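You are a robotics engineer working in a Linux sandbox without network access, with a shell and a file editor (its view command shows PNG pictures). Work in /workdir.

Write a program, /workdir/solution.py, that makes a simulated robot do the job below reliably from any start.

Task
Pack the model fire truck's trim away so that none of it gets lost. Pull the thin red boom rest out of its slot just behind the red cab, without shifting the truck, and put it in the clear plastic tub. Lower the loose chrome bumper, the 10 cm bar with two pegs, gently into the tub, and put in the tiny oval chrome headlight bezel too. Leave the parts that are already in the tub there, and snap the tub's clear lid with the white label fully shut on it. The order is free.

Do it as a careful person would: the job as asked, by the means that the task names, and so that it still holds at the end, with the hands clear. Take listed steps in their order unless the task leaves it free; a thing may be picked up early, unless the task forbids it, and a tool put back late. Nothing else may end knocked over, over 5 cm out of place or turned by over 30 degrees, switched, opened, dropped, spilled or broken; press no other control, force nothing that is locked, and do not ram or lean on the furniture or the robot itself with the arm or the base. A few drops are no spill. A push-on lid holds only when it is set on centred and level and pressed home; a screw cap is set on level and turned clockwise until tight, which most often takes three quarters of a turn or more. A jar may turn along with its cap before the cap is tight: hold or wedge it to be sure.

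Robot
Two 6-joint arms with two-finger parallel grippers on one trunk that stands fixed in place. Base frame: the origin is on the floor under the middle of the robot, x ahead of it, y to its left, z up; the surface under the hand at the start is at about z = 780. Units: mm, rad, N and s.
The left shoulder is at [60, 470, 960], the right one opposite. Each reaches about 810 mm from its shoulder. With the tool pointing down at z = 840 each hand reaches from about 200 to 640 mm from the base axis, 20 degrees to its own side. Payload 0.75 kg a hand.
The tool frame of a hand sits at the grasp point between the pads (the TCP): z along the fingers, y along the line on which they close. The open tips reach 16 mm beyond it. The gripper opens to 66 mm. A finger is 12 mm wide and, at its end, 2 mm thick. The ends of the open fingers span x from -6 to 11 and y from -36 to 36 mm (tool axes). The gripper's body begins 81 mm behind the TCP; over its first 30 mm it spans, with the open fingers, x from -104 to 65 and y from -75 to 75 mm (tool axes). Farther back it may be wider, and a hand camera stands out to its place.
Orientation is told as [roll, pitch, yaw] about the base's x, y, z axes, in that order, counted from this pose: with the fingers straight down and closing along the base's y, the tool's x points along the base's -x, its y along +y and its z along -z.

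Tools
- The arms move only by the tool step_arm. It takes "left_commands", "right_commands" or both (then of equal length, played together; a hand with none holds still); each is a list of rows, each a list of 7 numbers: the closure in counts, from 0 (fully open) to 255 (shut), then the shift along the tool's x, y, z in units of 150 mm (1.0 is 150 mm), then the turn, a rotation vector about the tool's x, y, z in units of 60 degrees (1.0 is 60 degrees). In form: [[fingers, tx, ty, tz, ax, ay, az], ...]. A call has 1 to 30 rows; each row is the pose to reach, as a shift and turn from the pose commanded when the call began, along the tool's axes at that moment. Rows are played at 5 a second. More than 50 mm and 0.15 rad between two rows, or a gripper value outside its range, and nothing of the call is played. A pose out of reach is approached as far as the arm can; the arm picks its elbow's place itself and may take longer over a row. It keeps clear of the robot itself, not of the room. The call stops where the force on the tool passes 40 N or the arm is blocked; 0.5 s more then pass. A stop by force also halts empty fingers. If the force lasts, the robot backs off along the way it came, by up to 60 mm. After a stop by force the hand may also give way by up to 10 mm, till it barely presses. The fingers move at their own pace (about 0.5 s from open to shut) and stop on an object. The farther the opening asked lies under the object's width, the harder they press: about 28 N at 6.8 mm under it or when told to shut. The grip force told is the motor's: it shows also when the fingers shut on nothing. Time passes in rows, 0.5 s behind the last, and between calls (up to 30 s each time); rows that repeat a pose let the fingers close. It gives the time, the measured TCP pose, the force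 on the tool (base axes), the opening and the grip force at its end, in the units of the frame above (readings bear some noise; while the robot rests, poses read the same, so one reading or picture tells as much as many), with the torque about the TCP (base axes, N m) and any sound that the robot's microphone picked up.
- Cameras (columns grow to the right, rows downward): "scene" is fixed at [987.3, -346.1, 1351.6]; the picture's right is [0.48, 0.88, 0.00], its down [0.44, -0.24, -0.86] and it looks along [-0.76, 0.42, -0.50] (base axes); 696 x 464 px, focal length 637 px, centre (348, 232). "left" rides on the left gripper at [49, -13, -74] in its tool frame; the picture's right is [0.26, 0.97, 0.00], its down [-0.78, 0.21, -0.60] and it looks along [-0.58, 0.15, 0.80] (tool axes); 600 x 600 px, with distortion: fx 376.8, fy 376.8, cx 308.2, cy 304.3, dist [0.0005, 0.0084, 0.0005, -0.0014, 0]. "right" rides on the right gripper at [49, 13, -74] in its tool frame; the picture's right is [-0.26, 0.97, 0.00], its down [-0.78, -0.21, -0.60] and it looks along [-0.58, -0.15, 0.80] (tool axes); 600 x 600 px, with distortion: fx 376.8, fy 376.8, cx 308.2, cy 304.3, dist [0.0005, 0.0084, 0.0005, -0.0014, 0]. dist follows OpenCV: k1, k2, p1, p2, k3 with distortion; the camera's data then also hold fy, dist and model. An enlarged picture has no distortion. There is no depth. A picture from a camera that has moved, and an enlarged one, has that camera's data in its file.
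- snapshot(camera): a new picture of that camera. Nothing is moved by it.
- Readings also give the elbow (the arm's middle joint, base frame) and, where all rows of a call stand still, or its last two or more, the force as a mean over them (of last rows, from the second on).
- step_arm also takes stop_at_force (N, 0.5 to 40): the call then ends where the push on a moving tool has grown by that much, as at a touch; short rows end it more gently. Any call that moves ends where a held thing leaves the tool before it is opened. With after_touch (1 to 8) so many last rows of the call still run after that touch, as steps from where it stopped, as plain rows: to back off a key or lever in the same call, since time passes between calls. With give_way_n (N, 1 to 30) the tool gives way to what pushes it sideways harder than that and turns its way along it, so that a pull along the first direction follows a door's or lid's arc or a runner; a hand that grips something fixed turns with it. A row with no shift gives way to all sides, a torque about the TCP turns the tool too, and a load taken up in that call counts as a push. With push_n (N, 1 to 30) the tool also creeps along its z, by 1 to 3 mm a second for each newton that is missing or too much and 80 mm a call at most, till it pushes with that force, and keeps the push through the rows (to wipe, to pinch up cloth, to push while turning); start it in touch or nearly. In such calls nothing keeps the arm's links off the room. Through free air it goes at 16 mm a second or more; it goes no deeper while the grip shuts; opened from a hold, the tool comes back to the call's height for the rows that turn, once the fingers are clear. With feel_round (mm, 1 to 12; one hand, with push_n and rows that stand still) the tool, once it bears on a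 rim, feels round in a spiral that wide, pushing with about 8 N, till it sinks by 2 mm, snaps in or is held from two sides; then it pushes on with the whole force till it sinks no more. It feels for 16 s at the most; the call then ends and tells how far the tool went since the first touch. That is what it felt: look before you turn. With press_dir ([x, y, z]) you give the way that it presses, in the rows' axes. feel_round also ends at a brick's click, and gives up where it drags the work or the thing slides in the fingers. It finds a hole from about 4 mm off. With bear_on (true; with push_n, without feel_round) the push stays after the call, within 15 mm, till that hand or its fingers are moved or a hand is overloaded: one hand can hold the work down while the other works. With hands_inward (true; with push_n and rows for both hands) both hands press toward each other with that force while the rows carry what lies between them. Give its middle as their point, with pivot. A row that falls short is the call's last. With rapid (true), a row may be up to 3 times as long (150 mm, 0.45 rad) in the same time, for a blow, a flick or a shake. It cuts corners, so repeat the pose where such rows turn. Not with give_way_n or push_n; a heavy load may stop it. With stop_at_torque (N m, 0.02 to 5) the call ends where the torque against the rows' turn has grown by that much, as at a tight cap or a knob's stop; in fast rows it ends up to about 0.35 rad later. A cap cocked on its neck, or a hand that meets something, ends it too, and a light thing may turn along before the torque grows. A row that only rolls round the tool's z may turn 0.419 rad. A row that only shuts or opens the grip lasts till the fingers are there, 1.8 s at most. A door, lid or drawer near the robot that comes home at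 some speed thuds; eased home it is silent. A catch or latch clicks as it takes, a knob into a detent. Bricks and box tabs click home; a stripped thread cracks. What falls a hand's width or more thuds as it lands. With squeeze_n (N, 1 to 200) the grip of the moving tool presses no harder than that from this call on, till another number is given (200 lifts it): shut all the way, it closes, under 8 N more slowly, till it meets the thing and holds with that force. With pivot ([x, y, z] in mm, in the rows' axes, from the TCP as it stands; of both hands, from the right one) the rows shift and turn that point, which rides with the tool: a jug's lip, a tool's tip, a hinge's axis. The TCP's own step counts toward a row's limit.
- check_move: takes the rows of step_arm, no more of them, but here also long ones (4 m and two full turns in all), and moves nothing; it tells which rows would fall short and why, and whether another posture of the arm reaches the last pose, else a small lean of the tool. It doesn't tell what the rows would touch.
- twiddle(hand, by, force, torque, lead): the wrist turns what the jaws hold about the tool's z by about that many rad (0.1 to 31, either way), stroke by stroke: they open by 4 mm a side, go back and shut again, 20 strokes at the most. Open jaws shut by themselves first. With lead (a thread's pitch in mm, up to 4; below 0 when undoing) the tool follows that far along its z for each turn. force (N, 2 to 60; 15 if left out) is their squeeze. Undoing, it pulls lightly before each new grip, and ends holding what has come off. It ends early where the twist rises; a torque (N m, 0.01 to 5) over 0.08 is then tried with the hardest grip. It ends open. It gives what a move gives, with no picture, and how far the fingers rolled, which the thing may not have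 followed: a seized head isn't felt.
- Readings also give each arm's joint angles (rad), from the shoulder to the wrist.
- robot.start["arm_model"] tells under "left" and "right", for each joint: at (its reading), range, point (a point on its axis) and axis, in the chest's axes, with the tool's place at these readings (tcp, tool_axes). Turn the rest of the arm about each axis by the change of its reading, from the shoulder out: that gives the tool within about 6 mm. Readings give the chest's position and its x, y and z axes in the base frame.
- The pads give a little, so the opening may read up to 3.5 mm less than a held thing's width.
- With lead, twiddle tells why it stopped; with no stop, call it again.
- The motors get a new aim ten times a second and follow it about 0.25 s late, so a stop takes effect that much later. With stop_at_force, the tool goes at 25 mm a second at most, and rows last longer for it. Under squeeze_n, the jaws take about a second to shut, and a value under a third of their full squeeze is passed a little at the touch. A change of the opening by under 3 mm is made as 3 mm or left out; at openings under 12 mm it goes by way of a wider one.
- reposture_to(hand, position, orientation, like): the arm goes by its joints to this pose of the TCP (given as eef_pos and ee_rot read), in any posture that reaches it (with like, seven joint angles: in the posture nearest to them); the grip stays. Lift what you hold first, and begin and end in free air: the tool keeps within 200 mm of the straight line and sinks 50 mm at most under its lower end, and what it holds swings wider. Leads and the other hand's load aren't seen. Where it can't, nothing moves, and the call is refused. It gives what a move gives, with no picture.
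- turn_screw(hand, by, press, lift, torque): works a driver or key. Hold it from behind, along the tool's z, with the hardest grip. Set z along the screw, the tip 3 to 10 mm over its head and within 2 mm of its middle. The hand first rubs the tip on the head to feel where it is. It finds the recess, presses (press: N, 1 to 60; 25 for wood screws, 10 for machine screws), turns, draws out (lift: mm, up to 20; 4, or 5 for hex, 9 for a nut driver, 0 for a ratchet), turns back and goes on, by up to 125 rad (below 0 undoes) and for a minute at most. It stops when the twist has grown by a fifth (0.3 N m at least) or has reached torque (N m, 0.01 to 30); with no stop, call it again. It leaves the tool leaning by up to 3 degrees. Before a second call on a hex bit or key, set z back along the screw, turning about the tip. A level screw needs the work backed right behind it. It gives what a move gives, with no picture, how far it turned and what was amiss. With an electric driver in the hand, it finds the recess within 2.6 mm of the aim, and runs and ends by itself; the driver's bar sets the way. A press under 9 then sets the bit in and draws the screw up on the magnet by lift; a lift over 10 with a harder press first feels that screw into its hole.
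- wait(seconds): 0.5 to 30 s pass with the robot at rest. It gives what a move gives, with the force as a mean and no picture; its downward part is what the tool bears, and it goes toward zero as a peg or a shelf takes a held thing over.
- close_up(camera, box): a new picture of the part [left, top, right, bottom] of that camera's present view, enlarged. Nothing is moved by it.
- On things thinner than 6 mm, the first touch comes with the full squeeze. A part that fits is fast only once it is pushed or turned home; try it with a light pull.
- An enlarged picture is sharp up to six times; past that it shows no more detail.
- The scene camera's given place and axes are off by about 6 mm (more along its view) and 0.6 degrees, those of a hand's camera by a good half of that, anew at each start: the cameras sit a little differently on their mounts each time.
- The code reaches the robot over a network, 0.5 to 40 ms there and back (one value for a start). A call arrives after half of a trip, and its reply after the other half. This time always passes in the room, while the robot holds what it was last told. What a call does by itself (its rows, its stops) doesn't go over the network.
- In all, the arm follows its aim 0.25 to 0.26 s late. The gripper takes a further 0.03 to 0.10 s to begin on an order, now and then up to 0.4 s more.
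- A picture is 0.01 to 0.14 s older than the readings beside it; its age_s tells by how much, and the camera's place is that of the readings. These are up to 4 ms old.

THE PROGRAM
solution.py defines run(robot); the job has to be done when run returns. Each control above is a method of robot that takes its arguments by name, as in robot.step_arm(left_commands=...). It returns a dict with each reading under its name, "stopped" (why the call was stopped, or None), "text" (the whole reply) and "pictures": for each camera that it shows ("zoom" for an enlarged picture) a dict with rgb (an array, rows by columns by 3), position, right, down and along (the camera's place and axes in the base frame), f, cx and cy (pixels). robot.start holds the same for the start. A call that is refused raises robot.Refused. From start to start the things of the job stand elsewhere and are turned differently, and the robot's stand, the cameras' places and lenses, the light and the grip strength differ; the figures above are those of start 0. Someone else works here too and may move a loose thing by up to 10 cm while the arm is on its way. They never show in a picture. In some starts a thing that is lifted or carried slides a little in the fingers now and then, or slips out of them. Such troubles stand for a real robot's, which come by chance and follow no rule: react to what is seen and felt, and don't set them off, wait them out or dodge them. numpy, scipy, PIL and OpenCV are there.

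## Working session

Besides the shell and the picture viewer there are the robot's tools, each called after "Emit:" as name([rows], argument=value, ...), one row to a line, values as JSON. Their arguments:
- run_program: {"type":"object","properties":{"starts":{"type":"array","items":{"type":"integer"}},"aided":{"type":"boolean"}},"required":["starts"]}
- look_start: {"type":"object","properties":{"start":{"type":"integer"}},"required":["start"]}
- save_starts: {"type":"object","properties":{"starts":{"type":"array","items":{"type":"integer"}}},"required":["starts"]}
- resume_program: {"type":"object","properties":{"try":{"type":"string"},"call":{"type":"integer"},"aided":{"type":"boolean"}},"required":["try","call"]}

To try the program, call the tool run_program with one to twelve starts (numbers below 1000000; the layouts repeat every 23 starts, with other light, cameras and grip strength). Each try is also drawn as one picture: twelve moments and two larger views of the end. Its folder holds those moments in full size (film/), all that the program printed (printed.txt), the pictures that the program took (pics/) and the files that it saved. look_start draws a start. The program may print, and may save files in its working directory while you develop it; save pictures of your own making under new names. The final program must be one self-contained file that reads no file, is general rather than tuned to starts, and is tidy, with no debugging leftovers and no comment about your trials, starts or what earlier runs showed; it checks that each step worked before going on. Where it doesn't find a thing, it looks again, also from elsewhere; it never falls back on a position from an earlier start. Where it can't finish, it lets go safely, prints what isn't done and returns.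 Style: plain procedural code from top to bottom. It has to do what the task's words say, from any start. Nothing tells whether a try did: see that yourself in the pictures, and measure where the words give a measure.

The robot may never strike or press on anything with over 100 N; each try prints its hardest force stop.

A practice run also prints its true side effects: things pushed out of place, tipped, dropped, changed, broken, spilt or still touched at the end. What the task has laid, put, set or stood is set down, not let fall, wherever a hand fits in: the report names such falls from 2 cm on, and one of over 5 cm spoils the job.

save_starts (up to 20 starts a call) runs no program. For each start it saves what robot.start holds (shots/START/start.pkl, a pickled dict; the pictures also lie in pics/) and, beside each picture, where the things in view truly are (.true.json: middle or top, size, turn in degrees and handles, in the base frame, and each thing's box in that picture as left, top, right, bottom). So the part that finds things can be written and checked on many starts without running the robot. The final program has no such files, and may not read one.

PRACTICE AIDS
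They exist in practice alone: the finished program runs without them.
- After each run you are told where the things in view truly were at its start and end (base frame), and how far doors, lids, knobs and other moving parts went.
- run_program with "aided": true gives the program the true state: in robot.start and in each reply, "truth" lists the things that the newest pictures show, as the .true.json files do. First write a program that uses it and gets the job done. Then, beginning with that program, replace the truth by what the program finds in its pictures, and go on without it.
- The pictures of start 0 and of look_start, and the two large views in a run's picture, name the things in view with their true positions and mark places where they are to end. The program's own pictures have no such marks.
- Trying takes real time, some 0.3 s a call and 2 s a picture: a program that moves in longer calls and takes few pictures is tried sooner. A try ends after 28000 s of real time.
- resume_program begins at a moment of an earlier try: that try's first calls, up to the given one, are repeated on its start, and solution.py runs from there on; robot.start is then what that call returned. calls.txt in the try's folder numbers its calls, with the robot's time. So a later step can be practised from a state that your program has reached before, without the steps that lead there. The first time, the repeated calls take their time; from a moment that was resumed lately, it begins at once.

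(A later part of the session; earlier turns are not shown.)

```bash
cd /workdir; ls; wc -l src/*.py; cat dev/build.sh; ls dev
```

```text
__pycache__
dev
pics
runs
shots
solution.py
solution_035.py
solution_047.py
solution_059.py
src
src_035
src_047
src_059
src_before_tidy
start0
  157 src/10_geom.py
  130 src/20_view.py
   54 src/25_hand.py
  129 src/30_rim.py
  224 src/40_move.py
  162 src/50_calib.py
  117 src/60_parts.py
  132 src/70_seek.py
  127 src/75_plan.py
  305 src/80_parts.py
  210 src/85_lid.py
   42 src/90_main.py
 1789 total
#!/bin/bash
# usage: build.sh [experiment.py ...]
cd /workdir
if [ -n "$1" ]; then (cat src/*.py dev/devlog.py; for f in "$@"; do cat dev/$f; done) > solution.py; else cat src/*.py > solution.py; fi
cat src/*.py dev/devlog.py > dev/sol.py
python3 -m py_compile solution.py && wc -l solution.py
X0.pkl
X1.pkl
build.sh
cache_059_start4018.pkl
cal.pkl
carry.py
devlog.py
digest.py
drop.py
e50.py
ed.py
end4000.png
end4007.png
end4010.png
end_a.png
exp_a.py
exp_b.py
exp_c.py
exp_cal.py
exp_d.py
exp_e.py
exp_f.py
exp_fr.py
exp_g.py
exp_h.py
exp_i.py
exp_j.py
exp_k.py
exp_l.py
fing2.py
fingers.py
fit0.py
fit1.py
inhand.py
kin.py
lab.pkl
ld.py
lib0.py
lids047.png
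m1.png
m2.png
mid4007.png
mid4008.png
mont.py
pics.py
r18.png
r5.png
rimdrop.py
roll.py
s4017.png
s4018.png
sol.py
sv.py
t1.py
t10.py
t11.py
t12.py
t13.py
t14.py
t15.py
t2.py
t20.py
t21.py
t22.py
t23.py
t24.py
t25.py
t26.py
t27.py
t3.py
t30.py
t31.py
t32.py
t33.py
t34.py
t35.py
t36.py
t37.py
t4.py
t40.py
t41.py
t42.py
t43.py
t44.py
t45.py
t46.py
t47.py
t48.py
t5.py
t50.py
t51.py
t6.py
t7.py
t8.py
t9.py
tab.py
trace.py
u.py
```

```bash
cd /workdir; cat src/10_geom.py src/20_view.py src/25_hand.py
```

```text
"""Packs the fire truck's bumper, boom rest and headlight bezel into the tub and snaps its lid shut.

The hands' cameras first learn how far the joints read off. Each part is then found by its shape, gripped
after a last look, set down on a free spot of the tub's floor and seen to lie there. One hand sets the
lid on while the other watches; it is centred, pressed till it snaps, and seen to lie level.
"""
from itertools import product
from types import SimpleNamespace

import cv2
import numpy as np
from scipy import fft, ndimage
from scipy.optimize import least_squares
from scipy.spatial.transform import Rotation

# ---------------------------------------------------------------- geometry
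# Lengths are in mm and angles in rad. A pose is a 4 x 4 matrix in the base frame.

DEG = np.pi / 180
UP = np.array([0.0, 0.0, 1.0])
TABLE, TABLE_EDGE = 780.0, 195.0  # its height, and the least x at which a thing can lie on it
CRUISING = 930.0                # height of the TCP at which the hand clears all that is on the table
NEAREST = 250.0                 # least x at which a hand keeps well clear of the trunk
TOOL_DOWN = np.diag([-1.0, 1.0, -1.0])
TIP = 16.0                      # fingertips beyond the TCP
PADS = np.array([3.0, 0.0, TIP])  # middle of the fingertips in the tool frame
FULL_OPENING = 66.0
SHOULDER = {"left": np.array([60.0, 470.0, 960.0]), "right": np.array([60.0, -470.0, 960.0])}
OTHER = {"left": "right", "right": "left"}
UPPER_ARM, FOREARM, HAND_LENGTH, ELBOW_OFFSET = 305.8, 299.9, 199.6, 0.1962


def rot_x(a):
    c, s = np.cos(a), np.sin(a)
    return np.array([[1, 0, 0], [0, c, -s], [0, s, c]])


def rot_y(a):
    c, s = np.cos(a), np.sin(a)
    return np.array([[c, 0, s], [0, 1, 0], [-s, 0, c]])


def rot_z(a):
    c, s = np.cos(a), np.sin(a)
    return np.array([[c, -s, 0], [s, c, 0], [0, 0, 1]])


def rot_of(vector):
    return cv2.Rodrigues(np.asarray(vector, float))[0]


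def vector_of(rotation):
    axis = (rotation - rotation.T)[(2, 0, 1), (1, 2, 0)] / 2
    sine = np.linalg.norm(axis)
    return axis * np.arctan2(sine, (np.trace(rotation) - 1) / 2) / max(sine, 1e-12)


def unit(v):
    return v / np.linalg.norm(v, axis=-1, keepdims=True)


def wrap(a, period=2 * np.pi):
    return (a + period / 2) % period - period / 2


def pose(rotation, position):
    result = np.eye(4)
    result[:3, :3], result[:3, 3] = rotation, position
    return result


def flat_pose(x, y, yaw, z=TABLE):
    return pose(rot_z(yaw), (x, y, z))


def inverse(frame):
    return pose(frame[:3, :3].T, -frame[:3, :3].T @ frame[:3, 3])


def apply(frame, points):
    return np.asarray(points, float) @ frame[:3, :3].T + frame[:3, 3]


def shifted(frame, shift):
    return pose(frame[:3, :3], frame[:3, 3] + shift)


def nudged(frame, change):
    """The pose turned about its own origin by change[:3] and shifted by change[3:] (base axes)."""
    return pose(rot_of(change[:3]) @ frame[:3, :3], frame[:3, 3] + change[3:6])


def difference(a, b):
    """The change that nudges pose b into pose a."""
    return np.r_[vector_of(a[:3, :3] @ b[:3, :3].T), a[:3, 3] - b[:3, 3]]


def yaw_of(frame):
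    return np.arctan2(frame[1, 0], frame[0, 0])


def tilt_of(frame):
    return np.arccos(np.clip(frame[2, 2], -1, 1))


def forward_kinematics(hand, q):
    waist = rot_z(q[0])
    forearm = waist @ rot_y(q[1] + q[2])
    tool = forearm @ rot_z(q[3]) @ rot_y(q[4]) @ rot_z(q[5])
    elbow = SHOULDER[hand] + (waist @ rot_y(q[1] + ELBOW_OFFSET))[:, 2] * UPPER_ARM
    return pose(tool, elbow + forearm[:, 2] * FOREARM + tool[:, 2] * HAND_LENGTH)


def wrist_of(hand, tool):
    """The wrist's place as seen from the shoulder."""
    return tool[:3, 3] - tool[:3, 2] * HAND_LENGTH - SHOULDER[hand]


def inverse_kinematics(hand, tool):
    wrist = wrist_of(hand, tool)
    span = min(np.linalg.norm(wrist), UPPER_ARM + FOREARM - 0.3)
    lean = np.arctan2(np.hypot(wrist[0], wrist[1]), wrist[2])
    above = np.arccos(np.clip((UPPER_ARM ** 2 + span ** 2 - FOREARM ** 2) / (2 * UPPER_ARM * span), -1, 1))
    below = np.arccos(np.clip((FOREARM ** 2 + span ** 2 - UPPER_ARM ** 2) / (2 * FOREARM * span), -1, 1))
    waist, shoulder = np.arctan2(wrist[1], wrist[0]), lean - above - ELBOW_OFFSET
    rest = (rot_z(waist) @ rot_y(lean + below)).T @ tool[:3, :3]
    return np.array([waist, shoulder, lean + below - shoulder, np.arctan2(rest[1, 2], rest[0, 2]),
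                     np.arccos(np.clip(rest[2, 2], -1, 1)), np.arctan2(rest[2, 1], -rest[2, 0])])


def true_tool(arm, q):
    """Where the tool is at these joint readings; arm.errors holds the joints' offsets and the shoulder's shift."""
    return shifted(forward_kinematics(arm.hand, q + arm.errors[:6]), arm.errors[6:])


def joints_for(arm, tool):
    return inverse_kinematics(arm.hand, shifted(tool, -arm.errors[6:])) - arm.errors[:6]


def span_of(arm, q):
    """How far the wrist reads from the shoulder. Toward 590, the joints' friction alone reads as a 40 N push."""
    return np.linalg.norm(wrist_of(arm.hand, forward_kinematics(arm.hand, q)))


def reachable(arm, tool, span=588.0):
    """Whether the arm reaches this pose with room to spare in every joint."""
    q = joints_for(arm, tool)
    return bool(250 < np.linalg.norm(wrist_of(arm.hand, tool)) < 602 and span_of(arm, q) < span and q[1] < 1.15
                and abs(q[3]) < 1.9 and 0.3 < q[4] < 2.08 and abs(q[5]) < 2.85)


def drawn_in(arm, tool):
    """The pose, brought level toward the shoulder as far as it takes to keep the elbow well bent."""
    for _ in range(3):
        excess = max(span_of(arm, joints_for(arm, tool)) - 578, 0)
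        tool = shifted(tool, -excess * unit(wrist_of(arm.hand, tool) * (1, 1, 0)))
    return tool


# ---------------------------------------------------------------- pictures

def nominal_mount(hand):
    """The hand camera's pose in the tool frame, as drawn."""
    side = 1 if hand == "right" else -1
    axes = np.array([[-0.2559 * side, 0.9667, 0.0], [-0.7758, -0.2055 * side, -0.5966],
                     [-0.5769, -0.1521 * side, 0.8026]])
    return pose(Rotation.from_matrix(axes.T).as_matrix(), (48.6, 12.95 * side, -74.5))


def plain_view(picture):
    """A picture with its lens and the camera's place as told."""
    axes = Rotation.from_matrix(np.array([picture["right"], picture["down"], picture["along"]]).T)
    dist = picture.get("dist")
    return SimpleNamespace(rgb=np.ascontiguousarray(picture["rgb"]), shade=np.array(picture["rgb"], np.float32),
                           focal=np.array([picture["f"], picture.get("fy") or picture["f"]]),
                           centre=np.array([picture["cx"], picture["cy"]]),
                           dist=np.zeros(5) if dist is None else np.asarray(dist, float),
                           camera=pose(axes.as_matrix(), picture["position"]))


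def view_of(arm, picture):
    """A hand's picture, with the joint readings behind it and the fingers' opening."""
    view = plain_view(picture)
    view.arm, view.opening, view.shade = arm, arm.opening, None
    view.q = inverse_kinematics(arm.hand, view.camera @ inverse(nominal_mount(arm.hand)))
    return renewed(view)


def renewed(view):
    """The view with its camera's place worked out from what is now known of the arm."""
    view.camera = true_tool(view.arm, view.q) @ view.arm.mount
    return view


def to_pixels(view, points):
    """Pixels of points given in the camera's own frame."""
    depth = np.maximum(points[..., 2], 1.0)
    x, y = np.clip(points[..., 0] / depth, -1.5, 1.5), np.clip(points[..., 1] / depth, -1.5, 1.5)
    k1, k2, p1, p2, k3 = view.dist
    r2 = x * x + y * y
    gain = 1 + r2 * (k1 + r2 * (k2 + r2 * k3))
    bent = np.stack([x * gain + 2 * p1 * x * y + p2 * (r2 + 2 * x * x),
                     y * gain + p1 * (r2 + 2 * y * y) + 2 * p2 * x * y], -1)
    return bent * view.focal + view.centre


def project(view, points):
    return to_pixels(view, apply(inverse(view.camera), points))


def sample(image, pixels):
    """The image's values at these pixels (an array of rows by columns by 2); NaN outside it."""
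    return cv2.remap(image, pixels.astype(np.float32), None, cv2.INTER_LINEAR,
                     borderMode=cv2.BORDER_CONSTANT, borderValue=(np.nan,) * 4)


def clear_of_fingers(view):
    """The picture as floats, with NaN where the hand's own fingers are."""
    if view.shade is None:
        hidden = np.zeros(view.rgb.shape[:2], np.uint8)
        for side in (1, -1):
            for piece in (FINGER_HULL[:8], FINGER_HULL[4:]):
                corners = (piece + (0, view.opening / 2, 0)) * (1, side, 1)
                pixels = to_pixels(view, apply(inverse(view.arm.mount), corners))
                cv2.fillConvexPoly(hidden, cv2.convexHull(pixels.astype(np.int32)), 1)
        hidden = cv2.dilate(hidden, np.ones((7, 7), np.uint8)) > 0
        view.shade = np.where(hidden[..., None], np.nan, view.rgb).astype(np.float32)
    return view.shade


def plan_grid(frame, half, step):
    """A grid of points in a frame's x-y plane: columns run along its x, rows along its y."""
    x, y = np.meshgrid(np.arange(-half[0], half[0] + step / 2, step), np.arange(-half[1], half[1] + step / 2, step))
    return apply(frame, np.stack([x, y, np.zeros_like(x)], -1))


def plan_picture(view, grid):
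    """What the picture shows at the grid's points, smoothed so that a coarse grid misses no line."""
    step = np.linalg.norm(grid[0, 1] - grid[0, 0])
    nearest = np.linalg.norm(grid[::8, ::8] - view.camera[:3, 3], axis=-1).min()
    blur = 0.4 * step * view.focal[0] / nearest
    image = clear_of_fingers(view)
    return sample(cv2.GaussianBlur(image, (0, 0), blur) if blur > 0.6 else image, project(view, grid))


def across_line(view, frame, points, tangents):
    """Pixels of a line's points (given in frame) and the unit normals to the line's picture."""
    to_camera = inverse(view.camera) @ frame
    pixels = to_pixels(view, apply(to_camera, points))
    along = unit(to_pixels(view, apply(to_camera, points + 0.1 * tangents)) - pixels + 1e-12)
    return pixels, along[:, ::-1] * (1, -1)


def find_across(image, pixels, normals, reach, order, width=1.0):
    """Seeks a rising edge (order 1) or a bright line (order 2) along each normal.

    Gives the pixels found and their strengths, 0 where there is none within reach."""
    margin = int(8 * width + 4)
    offsets = np.arange(-round(2 * reach) - margin, round(2 * reach) + margin + 1) / 2
    lines = pixels[:, None] + offsets[:, None] * normals[:, None]
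    along = (normals[:, ::-1] * (1, -1))[:, None]
    profile = np.mean([sample(image, lines + k * along) for k in (-2, -1, 0, 1, 2)], 0)
    seen = np.isfinite(profile[:, margin // 2:-(margin // 2)]).all(1)
    profile = np.nan_to_num(profile - np.nan_to_num(profile[:, [len(offsets) // 2]]))
    response = ndimage.gaussian_filter1d(profile, 2 * width, axis=1, order=order)[:, margin:-margin]
    response *= (2 * width) ** order * (1 if order == 1 else -1)
    best = response.argmax(1)
    inner = np.clip(best, 1, response.shape[1] - 2)
    before, peak, after = (response[np.arange(len(best)), inner + k] for k in (-1, 0, 1))
    fine = np.clip(0.5 * (before - after) / np.minimum(before - 2 * peak + after, -1e-9), -1, 1)
    found = pixels + (offsets[margin + inner] + fine / 2)[:, None] * normals
    return found, np.where(seen & (best == inner), np.maximum(peak, 0), 0.0), seen


def settle_pose(frame, misfit, prior, scale, rounds=4):
    """Robust Gauss-Newton fit of a pose; gives the pose and the misfit's information matrix."""
    steps = np.diag([1e-4] * 3 + [1e-2] * 3)
    for _ in range(rounds):
        errors, pulls = misfit(frame), prior(frame)
        trials = [nudged(frame, step) for step in steps]
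        slopes = np.stack([misfit(t) - errors for t in trials], 1) / steps.diagonal()
        springs = np.stack([prior(t) - pulls for t in trials], 1) / steps.diagonal()
        weights = 1 / (scale ** 2 + errors ** 2) / 4
        information = slopes.T @ (slopes * weights[:, None])
        frame = nudged(frame, -np.linalg.solve(information + springs.T @ springs,
                                               slopes.T @ (weights * errors) + springs.T @ pulls))
    return frame, information


# ---------------------------------------------------------------- where the hand truly is

# Corners that enclose a finger, from its tip back to its root (tool frame, y from its inner face).
FINGER_HULL = np.array([(x, y, z) for z, xs, thick in ((16.4, (-2.2, 8.2), 1.8), (-30, (-12.5, 19.5), 17.5),
                                                       (-55, (-24, 29), 27)) for x in xs for y in (0, thick)], float)

BODY = np.array([(x, y, z) for x in np.linspace(-104, 65, 8) for y in np.linspace(-75, 75, 7) for z in (-81, -111)])


def hand_points(opening):
    """Points on the outside of the fingers and of the gripper's body (tool frame)."""
    tip, middle, root = FINGER_HULL.reshape(3, 4, 3)
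    rings = ([tip + share * (middle - tip) for share in np.linspace(0, 1, 13)]
             + [middle + share * (root - middle) for share in (0.25, 0.5, 0.75, 1.0)])
    finger = np.vstack(rings) + (0, opening / 2, 0)
    return np.vstack([finger, finger * (1, -1, 1), BODY])


def finger_edges(hand, opening):
    """Points and tangents of the fingers' outline as the hand's camera sees it (tool frame)."""
    points, tangents = [], []
    for side, far_x, top in ((1, -5.8, (16.4, 13.6)), (-1, -9.2, (16.6, 12.3))):
        side *= 1 if hand == "right" else -1
        outer, inner, far = (8.0, 1.6, 16.2), (8.0, 0, 16.2), (-2.0, 0, 16.2)
        for start, end, count in (((*top, -20), outer, 14), (inner, far, 6), (far, (far_x, 0, -20), 14)):
            start, end = ((np.array(p) + (0, opening / 2, 0)) * (1, side, 1) for p in (start, end))
            points.append(start + np.linspace(0.15, 0.85, count)[:, None] * (end - start))
            tangents.append(np.tile(-side * unit(end - start), (count, 1)))
    return np.vstack(points), np.vstack(tangents)


def calibrate_mount(view):
    """Finds how the camera sits on the hand from the open fingers' outline. Tells whether it did."""
    arm = view.arm
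    image = np.minimum(view.rgb.max(2), 150).astype(np.float32) / 100
    points, tangents = finger_edges(arm.hand, view.opening)
    nominal = nominal_mount(arm.hand)
    mount, spread = nominal, np.array([0.3 * DEG] * 3 + [3.0] * 3)
    for reach in (34, 20, 10, 5, 3):
        pixels, normals = across_line(view, view.camera @ inverse(mount), points, tangents)
        found, strength, _ = find_across(image, pixels, normals, reach, 1)
        good = strength > 0.08

        def misfit(trial):
            return ((to_pixels(view, apply(inverse(trial), points)) - found) * normals).sum(1)[good]

        mount, _ = settle_pose(mount, misfit, lambda trial: difference(trial, nominal) / spread, reach / 6)
    if np.sum(np.abs(misfit(mount)) < 1.0) < 0.75 * len(points):
        return False
    arm.mount = mount
    view.camera, view.shade = true_tool(arm, view.q) @ mount, None
    return True
```

```bash
cd /workdir; cat src/60_parts.py src/70_seek.py src/75_plan.py
```

```text
# ---------------------------------------------------------------- the parts' looks
# A part is known by its shape from above, at the height of its upper face. Its frame lies on the
# table under the place where it is gripped, with x along its length.

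def box(left, right, near, far):
    return np.array([(left, near), (right, near), (right, far), (left, far)], float)


def mirrored(half):
    """The polygon of which this is the half with x above 0."""
    return np.vstack([half, np.array(half)[::-1] * (-1, 1)]).astype(float)


def strangeness(plan, step, level=0.35):
    """From 0 to 1, how much each point of a plan picture differs from the surface round it; NaN where unseen."""
    red, green, blue = np.log(plan + 20).transpose(2, 0, 1)
    unseen = np.isnan(red)
    apart = np.zeros(unseen.shape, np.float32)
    if unseen.all():
        return apart + np.nan
    every = max(1, round(1.5 / step))
    for feature, weight in ((green, 0.8), (blue - red, 1.3), (red - green, 1.0)):
        feature = np.where(unseen, 0, feature - np.nanmedian(feature))
        coarse = cv2.medianBlur(np.clip(128 + 70 * feature[::every, ::every], 0, 255).astype(np.uint8), 31)
        ground = cv2.resize((coarse.astype(np.float32) - 128) / 70, feature.shape[::-1])
        apart += (weight * (feature - ground)) ** 2
    return np.where(unseen, np.nan, apart ** 2 / (apart ** 2 + level ** 4))


def redness(plan, step=None):
    return np.clip((np.log((plan[..., 0] + 20) / (plan[..., 1] + 20)) - 0.5) / 0.3, 0, 1)


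def chromeness(plan, step):
    blueness = np.clip((np.log((plan[..., 2] + 20) / (plan[..., 0] + 20)) - 0.2) / 0.2, 0, 1)
    return strangeness(plan, step) * (1 - redness(plan)) * (1 - blueness)


def look(shapes, face, cue, turn, step, sure, bulk=None):
    """Polygons at a height that show by a cue and look the same again after `turn` degrees.

    They are sought in cells of `step` mm, and a score over `sure` in an enlarged picture proves them.
    bulk is the room that the thing takes, where that is more than shows."""
    return SimpleNamespace(shapes=shapes, face=face, cue=cue, turn=turn * DEG, step=step, sure=sure,
                           bulk=bulk or shapes, radius=np.linalg.norm(np.vstack(shapes), axis=1).max())


HORN_TOP = 88.0
LOOKS = {
    "bumper": look([mirrored([(0, -7.3), (20, -6.6), (30, -5.5), (40, -2.8), (45, 1.5), (48, 5.5), (45, 7.3)]),
                    box(10.3, 13.3, 7, 29), box(-13.3, -10.3, 7, 29)], 7.5, chromeness, 360, 1.5, 0.36),
    "bumper on its front": look([box(-47, 47, -5, 5)], 9.0, chromeness, 180, 1.5, 0.5,
                                [mirrored([(38, -17), (48, -5), (48, 5), (38, 17)])]),
    "bezel": look([outline((7.5, 3.75, 3.74, 0), 24)[0][:, :2]], 3.5, chromeness, 180, 1.0, 0.62),
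    "boom rest": look([mirrored([(18, -8.8), (18, 6), (21, 9), (21, 18.2), (18, 18.2), (17, 8.8)])],
                      3.0, redness, 360, 1.5, 0.6),
    "boom rest in its slot": look([box(-26.5, 21, -1.5, 1.5)], HORN_TOP, redness, 360, 1.0, 0.65),
    "cab": look([box(-45, 45, -40, 40)], 95.0, redness, 180, 4.0, 0.5)}


def drawn(polygon, yaw, step, radius):
    """A square mask, 2 * radius + 1 cells wide, of this polygon turned by yaw."""
    fine = np.zeros((4 * (2 * radius + 1),) * 2, np.uint8)
    corners = 4 * (polygon @ rot_z(yaw)[:2, :2].T / step + radius) + 1.5
    cv2.fillPoly(fine, [np.round(corners * 16).astype(np.int32)], 255, shift=4)
    return cv2.resize(fine, None, fx=0.25, fy=0.25, interpolation=cv2.INTER_AREA).astype(np.float32) / 255


def matches(view, name, centre, half, yaws=None, step=None, count=1):
    """The places round `centre` where each piece of this thing stands out best, as (score, pose), best first."""
    thing = LOOKS[name]
    step = step or thing.step
    yaws = np.arange(0, thing.turn, min(5.0 * step / thing.radius, 30 * DEG)) if yaws is None else yaws
    grid = plan_grid(flat_pose(*centre[:2], 0, centre[2] + thing.face), half, step)
    shown = np.nan_to_num(thing.cue(plan_picture(view, grid), step), nan=0.3).astype(np.float32)
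    best, best_yaw = np.full(shown.shape, -1.0), np.zeros(shown.shape)
    for yaw in yaws:
        pieces = [drawn(shape, yaw, step, int((thing.radius + 6) / step)) for shape in thing.shapes]
        score = 1.0
        for piece in pieces:
            around = (1 - np.max(pieces, 0)) * (ndimage.distance_transform_edt(piece < 0.5) * step < 5)
            stencil = (piece / piece.sum() - around / around.sum()).astype(np.float32)
            contrast = cv2.filter2D(shown, -1, stencil, borderType=cv2.BORDER_REPLICATE)
            score = score * np.maximum(contrast, 0) ** (1 / len(pieces))
        best_yaw[score > best] = yaw
        best = np.maximum(best, score)
    found = []
    for _ in range(count):
        row, column = np.unravel_index(best.argmax(), best.shape)
        found.append((float(best[row, column]), flat_pose(*grid[row, column, :2], best_yaw[row, column], centre[2])))
        best[np.linalg.norm(grid - grid[row, column], axis=-1) < thing.radius + 8] = -1
    return found


def match_closely(view, name, guess):
    """The score and the pose of a thing near this guess, to a fraction of a millimetre."""
    thing = LOOKS[name]
    half = (thing.radius + 16,) * 2
    yaws = yaw_of(guess) + np.linspace(-1, 1, 17) * min(8.0 / thing.radius, 40 * DEG)
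    return matches(view, name, guess[:3, 3], half, yaws, max(0.25, thing.radius / 120))[0]


FLOOR_HALF = (100, 72)
FLOOR_CELLS = plan_grid(np.eye(4), FLOOR_HALF, 1.0)


def contents_of(tub, views):
    """Which cells of the tub's floor are taken. Glints differ from picture to picture, and so drop out."""
    grid = apply(shifted(tub, 4 * UP), FLOOR_CELLS)
    on_floor = depth_inside(TUB_FLOOR, FLOOR_CELLS) > 1.5
    layers = []
    for view in views:
        strange = strangeness(np.where(on_floor[..., None], plan_picture(view, grid), np.nan), 1.0, 0.15)
        layers.append(np.isnan(strange) | ndimage.binary_dilation(strange > 0.5, iterations=2))
    return ndimage.binary_opening(np.all(layers, 0) & on_floor, iterations=2)


# ---------------------------------------------------------------- looking for things

SURVEYS = ((0.0, 370.0), (40 * DEG, 430.0), (-40 * DEG, 320.0))      # the hand's yaw and the x that it looks at
WORK_AREA = 490.0               # loose parts are sought this far round the tub


def arms_for(world, point):
    """Both arms, the one nearer to this point first."""
    return sorted(world.arms.values(), key=lambda arm: abs(point[1] - SHOULDER[arm.hand][1]))


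def look_down(world, arm, target, distance, turn=0.0, slant=8 * DEG):
    """A picture of the target by this arm's camera, or by the other's if it is out of reach; or None."""
    for each in (arm, world.arms[OTHER[arm.hand]]):
        tool = viewpoint(each, target, distance, bearing(each, target) + turn, slant)
        if tool is not None and not each.load:
            return look_from(world, each, tool)
    return None


def resting_planes(world, name):
    """Where the tub or the lid may rest, as (plane, range, slack); the lid may also lie on the tub or lean on it."""
    last, tub = world.places[name], world.places["tub"]
    yield flat_pose(*last[:2, 3], 0), (170, 170), LOOSE
    if name == "lid":
        yield flat_pose(*last[:2, 3], 0, TABLE + TUB_RIM[3]), (170, 170), ANYHOW
        for slope, (point, along) in product((27 * DEG, 15 * DEG, 42 * DEG), zip(*outline(TUB_RIM, 12))):
            ramp = pose(rot_z(np.arctan2(along[1], along[0])) @ rot_x(slope), point)
            yield tub @ ramp @ flat_pose(0, -50, 0, 0), (140, 140), ANYHOW


def refit_ring(world, view, name):
    """Notes where the tub or the lid now is, if this picture shows it near its last place. Tells whether it does."""
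    def merit(each):
        return each.support.min() * (each.in_view >= 0.4)

    last = world.places[name]
    fit = FIT[name](view, last, LYING, 4.0)
    for plane, half, slack in resting_planes(world, name):
        found = merit(fit) < 0.8 and seek_ring(view, name, plane, half, slack)
        if found:
            again = FIT[name](view, levelled(found.pose) if name == "tub" else found.pose, LYING, 4.0)
            fit = max(fit, again, key=merit)
    if merit(fit) < 0.5:
        return False
    if name == "tub":
        fit.pose = levelled(turned_like(fit.pose, last), fit.pose[2, 3])
    world.places[name] = fit.pose
    return True


def find_ring(world, arm, name):
    """A picture that shows the tub or the lid from above, once its place is noted; or None."""
    for sweep in (None, *SURVEYS):
        if sweep:
            survey(world, *sweep)
        for _ in range(3 if name in world.places else 0):
            last = world.places[name]
            view = look_down(world, arm, last[:3, 3], 270)
            if not view or not refit_ring(world, view, name):
                break
            if np.linalg.norm(world.places[name][:2, 3] - last[:2, 3]) < 25:
                return view
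    return None


def tub_off_from_afar(world):
    """How far from its noted place the fixed camera sees the tub; None if it doesn't, as with an arm in the way."""
    place = world.places["tub"][:3, 3]
    view = from_afar(world.robot, place + 25 * UP, 140)
    fit = seek_ring(view, "tub", flat_pose(*place[:2], 0))
    if not fit:
        return None
    eye, sight = view.camera[:3, 3], fit.pose[:3, 3] - view.camera[:3, 3]
    return eye + sight * (TABLE - eye[2]) / sight[2] - place


def inspect_tub(world):
    """Notes where the tub stands and which parts of its floor are taken. Tells whether it could."""
    for _ in range(3):
        arm = arms_for(world, world.places["tub"][:3, 3])[0]
        views = [find_ring(world, arm, "tub")]
        if not views[0]:
            return False
        tub = world.places["tub"]
        views += [look_down(world, arm, tub[:3, 3], 260, turn * DEG, 14 * DEG) for turn in (-80, 80)]
        if all(view and fit_tub(view, tub, FIXED, 2.0).support[0] > 0.5 for view in views):
            world.taken = contents_of(tub, views)
            off = tub_off_from_afar(world)
            world.afar_error = world.afar_error if off is None else off
            return True
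    return False


def tub_in_place(world):
    """Whether the tub stands where it was last inspected, for all that the fixed camera can tell."""
    off = tub_off_from_afar(world)
    if off is None:
        return True
    return np.linalg.norm(off) < 35 if world.afar_error is None else np.linalg.norm(off - world.afar_error) < 6


def lying_free(world, points):
    """Whether these points lie on the table, and neither in the tub nor on the lid."""
    tub, lid = (apply(inverse(world.places[name]), points) for name in ("tub", "lid"))
    return (points[..., 0] > TABLE_EDGE) & (depth_inside(TUB_FLOOR, tub) < 0) & (depth_inside(TUB_RIM, lid) < 0)


def likely_places(world, views, name):
    """Where these pictures seem to show a part outside the tub, best first."""
    found, places = [], []
    for view in views:
        found += matches(view, name, np.r_[400, view.camera[1, 3], TABLE], (190, 260), count=8)
    for score, place in sorted(found, key=lambda match: -match[0]):
        if (score > 0.6 * LOOKS[name].sure and lying_free(world, place[:3, 3])
                and np.linalg.norm(place[:3, 3] - world.places["tub"][:3, 3]) < WORK_AREA
                and all(np.linalg.norm(place[:2, 3] - other[:2, 3]) > 20 for other in places)):
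            places.append(place)
    return places[:3]


def confirm(world, view, name, centre, half, yaws=None):
    """The exact pose of a thing that this picture shows round `centre`, or None."""
    for score, guess in matches(view, name, centre, half, yaws, count=3):
        thing = LOOKS[name]
        if score > 0.6 * thing.sure and lying_free(world, guess[:3, 3]):
            score, place = match_closely(close_up(view, guess[:3, 3] + thing.face * UP, thing.radius + 20), name, guess)
            if score > thing.sure:
                return place
    return None


# ---------------------------------------------------------------- where the hand fits

TUB_HEIGHT, TUB_FLARE, LOAD_HEIGHT = 51.0, 0.1, 27.0
TRUCK_BOX = np.array([(-56.0, -300.0, 0.0), (56.0, 300.0, 100.0)])     # about the boom rest's slot
HOVER = 66.0                    # height over the table at which a thing passes over the tub
LEANS = [(0.0, 0.0)] + [(lean * DEG, toward * DEG) for lean in (8, 16, 24, 32) for toward in range(0, 360, 45)]


def grip_of(width, opening, depth=0.0, offset=0.0, turn=0.0):
    """A part's width between the fingers, their opening before they shut, their tips' height and their place on it."""
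    return SimpleNamespace(width=width, opening=opening, depth=depth, spot=flat_pose(0, offset, turn * DEG, 0))


# Each part is gripped across its middle; where there is no room for that, by its pegs, its ends or askew.
GRIPS = {"bumper": (grip_of(14.6, 27.0, depth=1.0), grip_of(26.6, 38.0, offset=20.0, turn=90)),
         "bumper on its front": (grip_of(10.0, 36.0, depth=2.0),),
         "bezel": (grip_of(7.5, 19.0), grip_of(15.0, 26.0, turn=90),
                   grip_of(11.0, 22.0, turn=35), grip_of(11.0, 22.0, turn=-35)),
         "boom rest": (grip_of(17.7, 30.0), grip_of(36.0, 47.0, turn=90))}


def clearance(world, points):
    """How far these points stay from the tub and the truck."""
    local = apply(inverse(world.places["tub"]), points)
    beside = -depth_inside(TUB_RIM, local) + 7 * np.clip(1 - local[:, 2] / 40, 0, 1) - 1
    gap = np.maximum(beside, local[:, 2] - TUB_HEIGHT).min()
    local = apply(inverse(world.truck), points)
    return min(gap, np.maximum(TRUCK_BOX[0] - local, local - TRUCK_BOX[1]).max(1).min())


def strain(arm, tool):
    """How awkward a pose is for the arm, with room to rise from it; infinite beyond its reach."""
    if not (reachable(arm, tool) and reachable(arm, shifted(tool, 30 * UP))):
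        return np.inf
    return max(np.linalg.norm(wrist_of(arm.hand, tool)) - 555, 0) / 15 + 0.2 * abs(joints_for(arm, tool)[5])


def fingertips_for(world, point, run_up):
    """The arm and the tool pose that best bring shut fingertips to this point, from one that lies `run_up` off it."""
    options = []
    for arm, lean in product(arms_for(world, point), (0, 8, 16, 24, 32)):
        tool = tool_at(point, bearing(arm, point), lean * DEG, bearing(arm, point))
        options.append((max(strain(arm, tool), strain(arm, shifted(tool, run_up))) + 30 * tool[2, 2], arm, tool))
    return min(options, key=lambda option: option[0])[1:]


def hover_over(tool):
    """The pose above a grip from which the camera sees what is to be gripped."""
    return shifted(tool, 10 * tool[:3, 0] * (1, 1, 0) + (TABLE + HOVER - apply(tool, PADS)[2]) * UP)


def grasps(world, arm, name, place, grip):
    """This arm's ways to make a grip on a part that lies on the table, each with its cost, tool pose and way in."""
    hand, open_hand, spot = hand_points(grip.opening), hand_points(FULL_OPENING), place @ grip.spot
    for yaw, (lean, toward) in product((yaw_of(spot), yaw_of(spot) + np.pi), LEANS):
        tool = tool_at(spot[:3, 3], yaw, lean, yaw + toward)
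        slope = abs(tool[2, 1])
        tool = shifted(tool, (max(grip.depth, slope * grip.width / 2) + 5 * abs(tool[2, 0])) * UP)
        if slope * grip.width < 0.55 * LOOKS[name].face and reachable(arm, tool) and reachable(arm, hover_over(tool)):
            for straight, way in enumerate((outward_and_down(arm, tool), tool[:3, 2])):
                path = [apply(shifted(tool, -back * way), hand) for back in (0, 12, 24, RUN_UP)]
                gap = clearance(world, np.vstack(path + [apply(hover_over(tool), open_hand)]))
                cost = lean / (8 * DEG) + 12 * slope + 2 * straight + 0.3 * abs(joints_for(arm, tool)[5])
                if gap > -4:
                    yield SimpleNamespace(cost=cost + 1.5 * max(7 - gap, 0), arm=arm, grip=grip, tool=tool, way=way)


def hull_of(name):
    """Points round a part, in its own frame."""
    thing = LOOKS[name]
    rim = np.vstack([along_polygon(shape, 0.0, int(cv2.arcLength(shape.astype(np.float32), True) / 6) + 4)[0]
                     for shape in thing.bulk])
    return np.vstack([rim, rim + thing.face * UP])


def room_round(cells, room, points):
    """For each of these cells of the floor's map, the least room that is left at the points round it.

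    A point's third number is the room that it has on top of the map's."""
    x, y, extra = np.unique(np.round(points).astype(int), axis=0).T
    wide = np.pad(room.astype(np.float32), 100, mode="edge")
    spots = (cells[:, 1:] + 100) * wide.shape[1] + cells[:, :1] + 100 + (y * wide.shape[1] + x)
    return (wide.take(spots, mode="clip") + extra.astype(np.float32)).min(1)


def load_of(name, tool, place, width):
    """A held thing: where it came from, its pose in the tool frame, its width and the opening that frees it."""
    return SimpleNamespace(name=name, source=place, held=inverse(tool) @ place, width=width,
                           release=max(width + 7, 13.0))


def resting_place(world, arm, load):
    """The best tool pose to let go of a part on the tub's floor, as (cost, tool pose in the tub's frame), or None."""
    tub, name, held = world.places["tub"], load.name, load.held
    walls = depth_inside(TUB_FLOOR, FLOOR_CELLS)
    free = ndimage.distance_transform_edt(~world.taken) - ndimage.distance_transform_edt(world.taken)
    cells = np.argwhere(walls > 5)[:, ::-1]
    cells = cells[(cells % 3 == 0).all(1)]
    hull, hand = apply(held, hull_of(name)), hand_points(load.release)
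    best = None
    for lean, toward in LEANS:
        tool = tool_at(np.zeros(3), 0.0, lean, toward)
        tool = shifted(tool, (1 - min(apply(tool, hull)[:, 2].min(), apply(tool, hand)[:, 2].min())) * UP)
        part, fingers = apply(tool, hull), apply(tool, hand)
        effort = lean / (16 * DEG) + (part[:, 2].mean() - LOOKS[name].face / 2 - 1) / 1.5
        if (best and effort > best[0]) or apply(tool, BODY)[:, 2].min() < TUB_HEIGHT + 8:
            continue
        face = (tool @ held)[:3, 2]
        sides = [-np.sign(face[2])] if abs(face[2]) > 0.17 else [1, -1]
        toppled = [part + side * np.minimum(part[:, 2:], LOAD_HEIGHT) * face for side in sides]
        by_walls = np.vstack([part, fingers[fingers[:, 2] < TUB_HEIGHT + 4]]) * (1, 1, TUB_FLARE)
        by_parts = np.vstack([part, fingers[fingers[:, 2] < LOAD_HEIGHT], *toppled]) * (1, 1, 0)
        for yaw in np.arange(0, 360, 15) * DEG:
            turn = rot_z(yaw).T
            room = np.minimum(room_round(cells, walls, by_walls @ turn), room_round(cells, free, by_parts @ turn))
            costs = effort + 1.5 * np.maximum(8 - room, 0) + 2 / np.maximum(room, 8)
            for k in np.argsort(costs)[:60:3]:
                if best and costs[k] > best[0]:
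                    break
                spot = flat_pose(*(cells[k] - FLOOR_HALF), yaw, 0) @ tool
                over = shifted(tub @ spot, HOVER * UP)
                cost = costs[k] + max(span_of(arm, joints_for(arm, over)) - 578, 0) / 5
                if (not best or cost < best[0]) and reachable(arm, over) and reachable(arm, tub @ spot):
                    best = (cost, spot)
    return best
```

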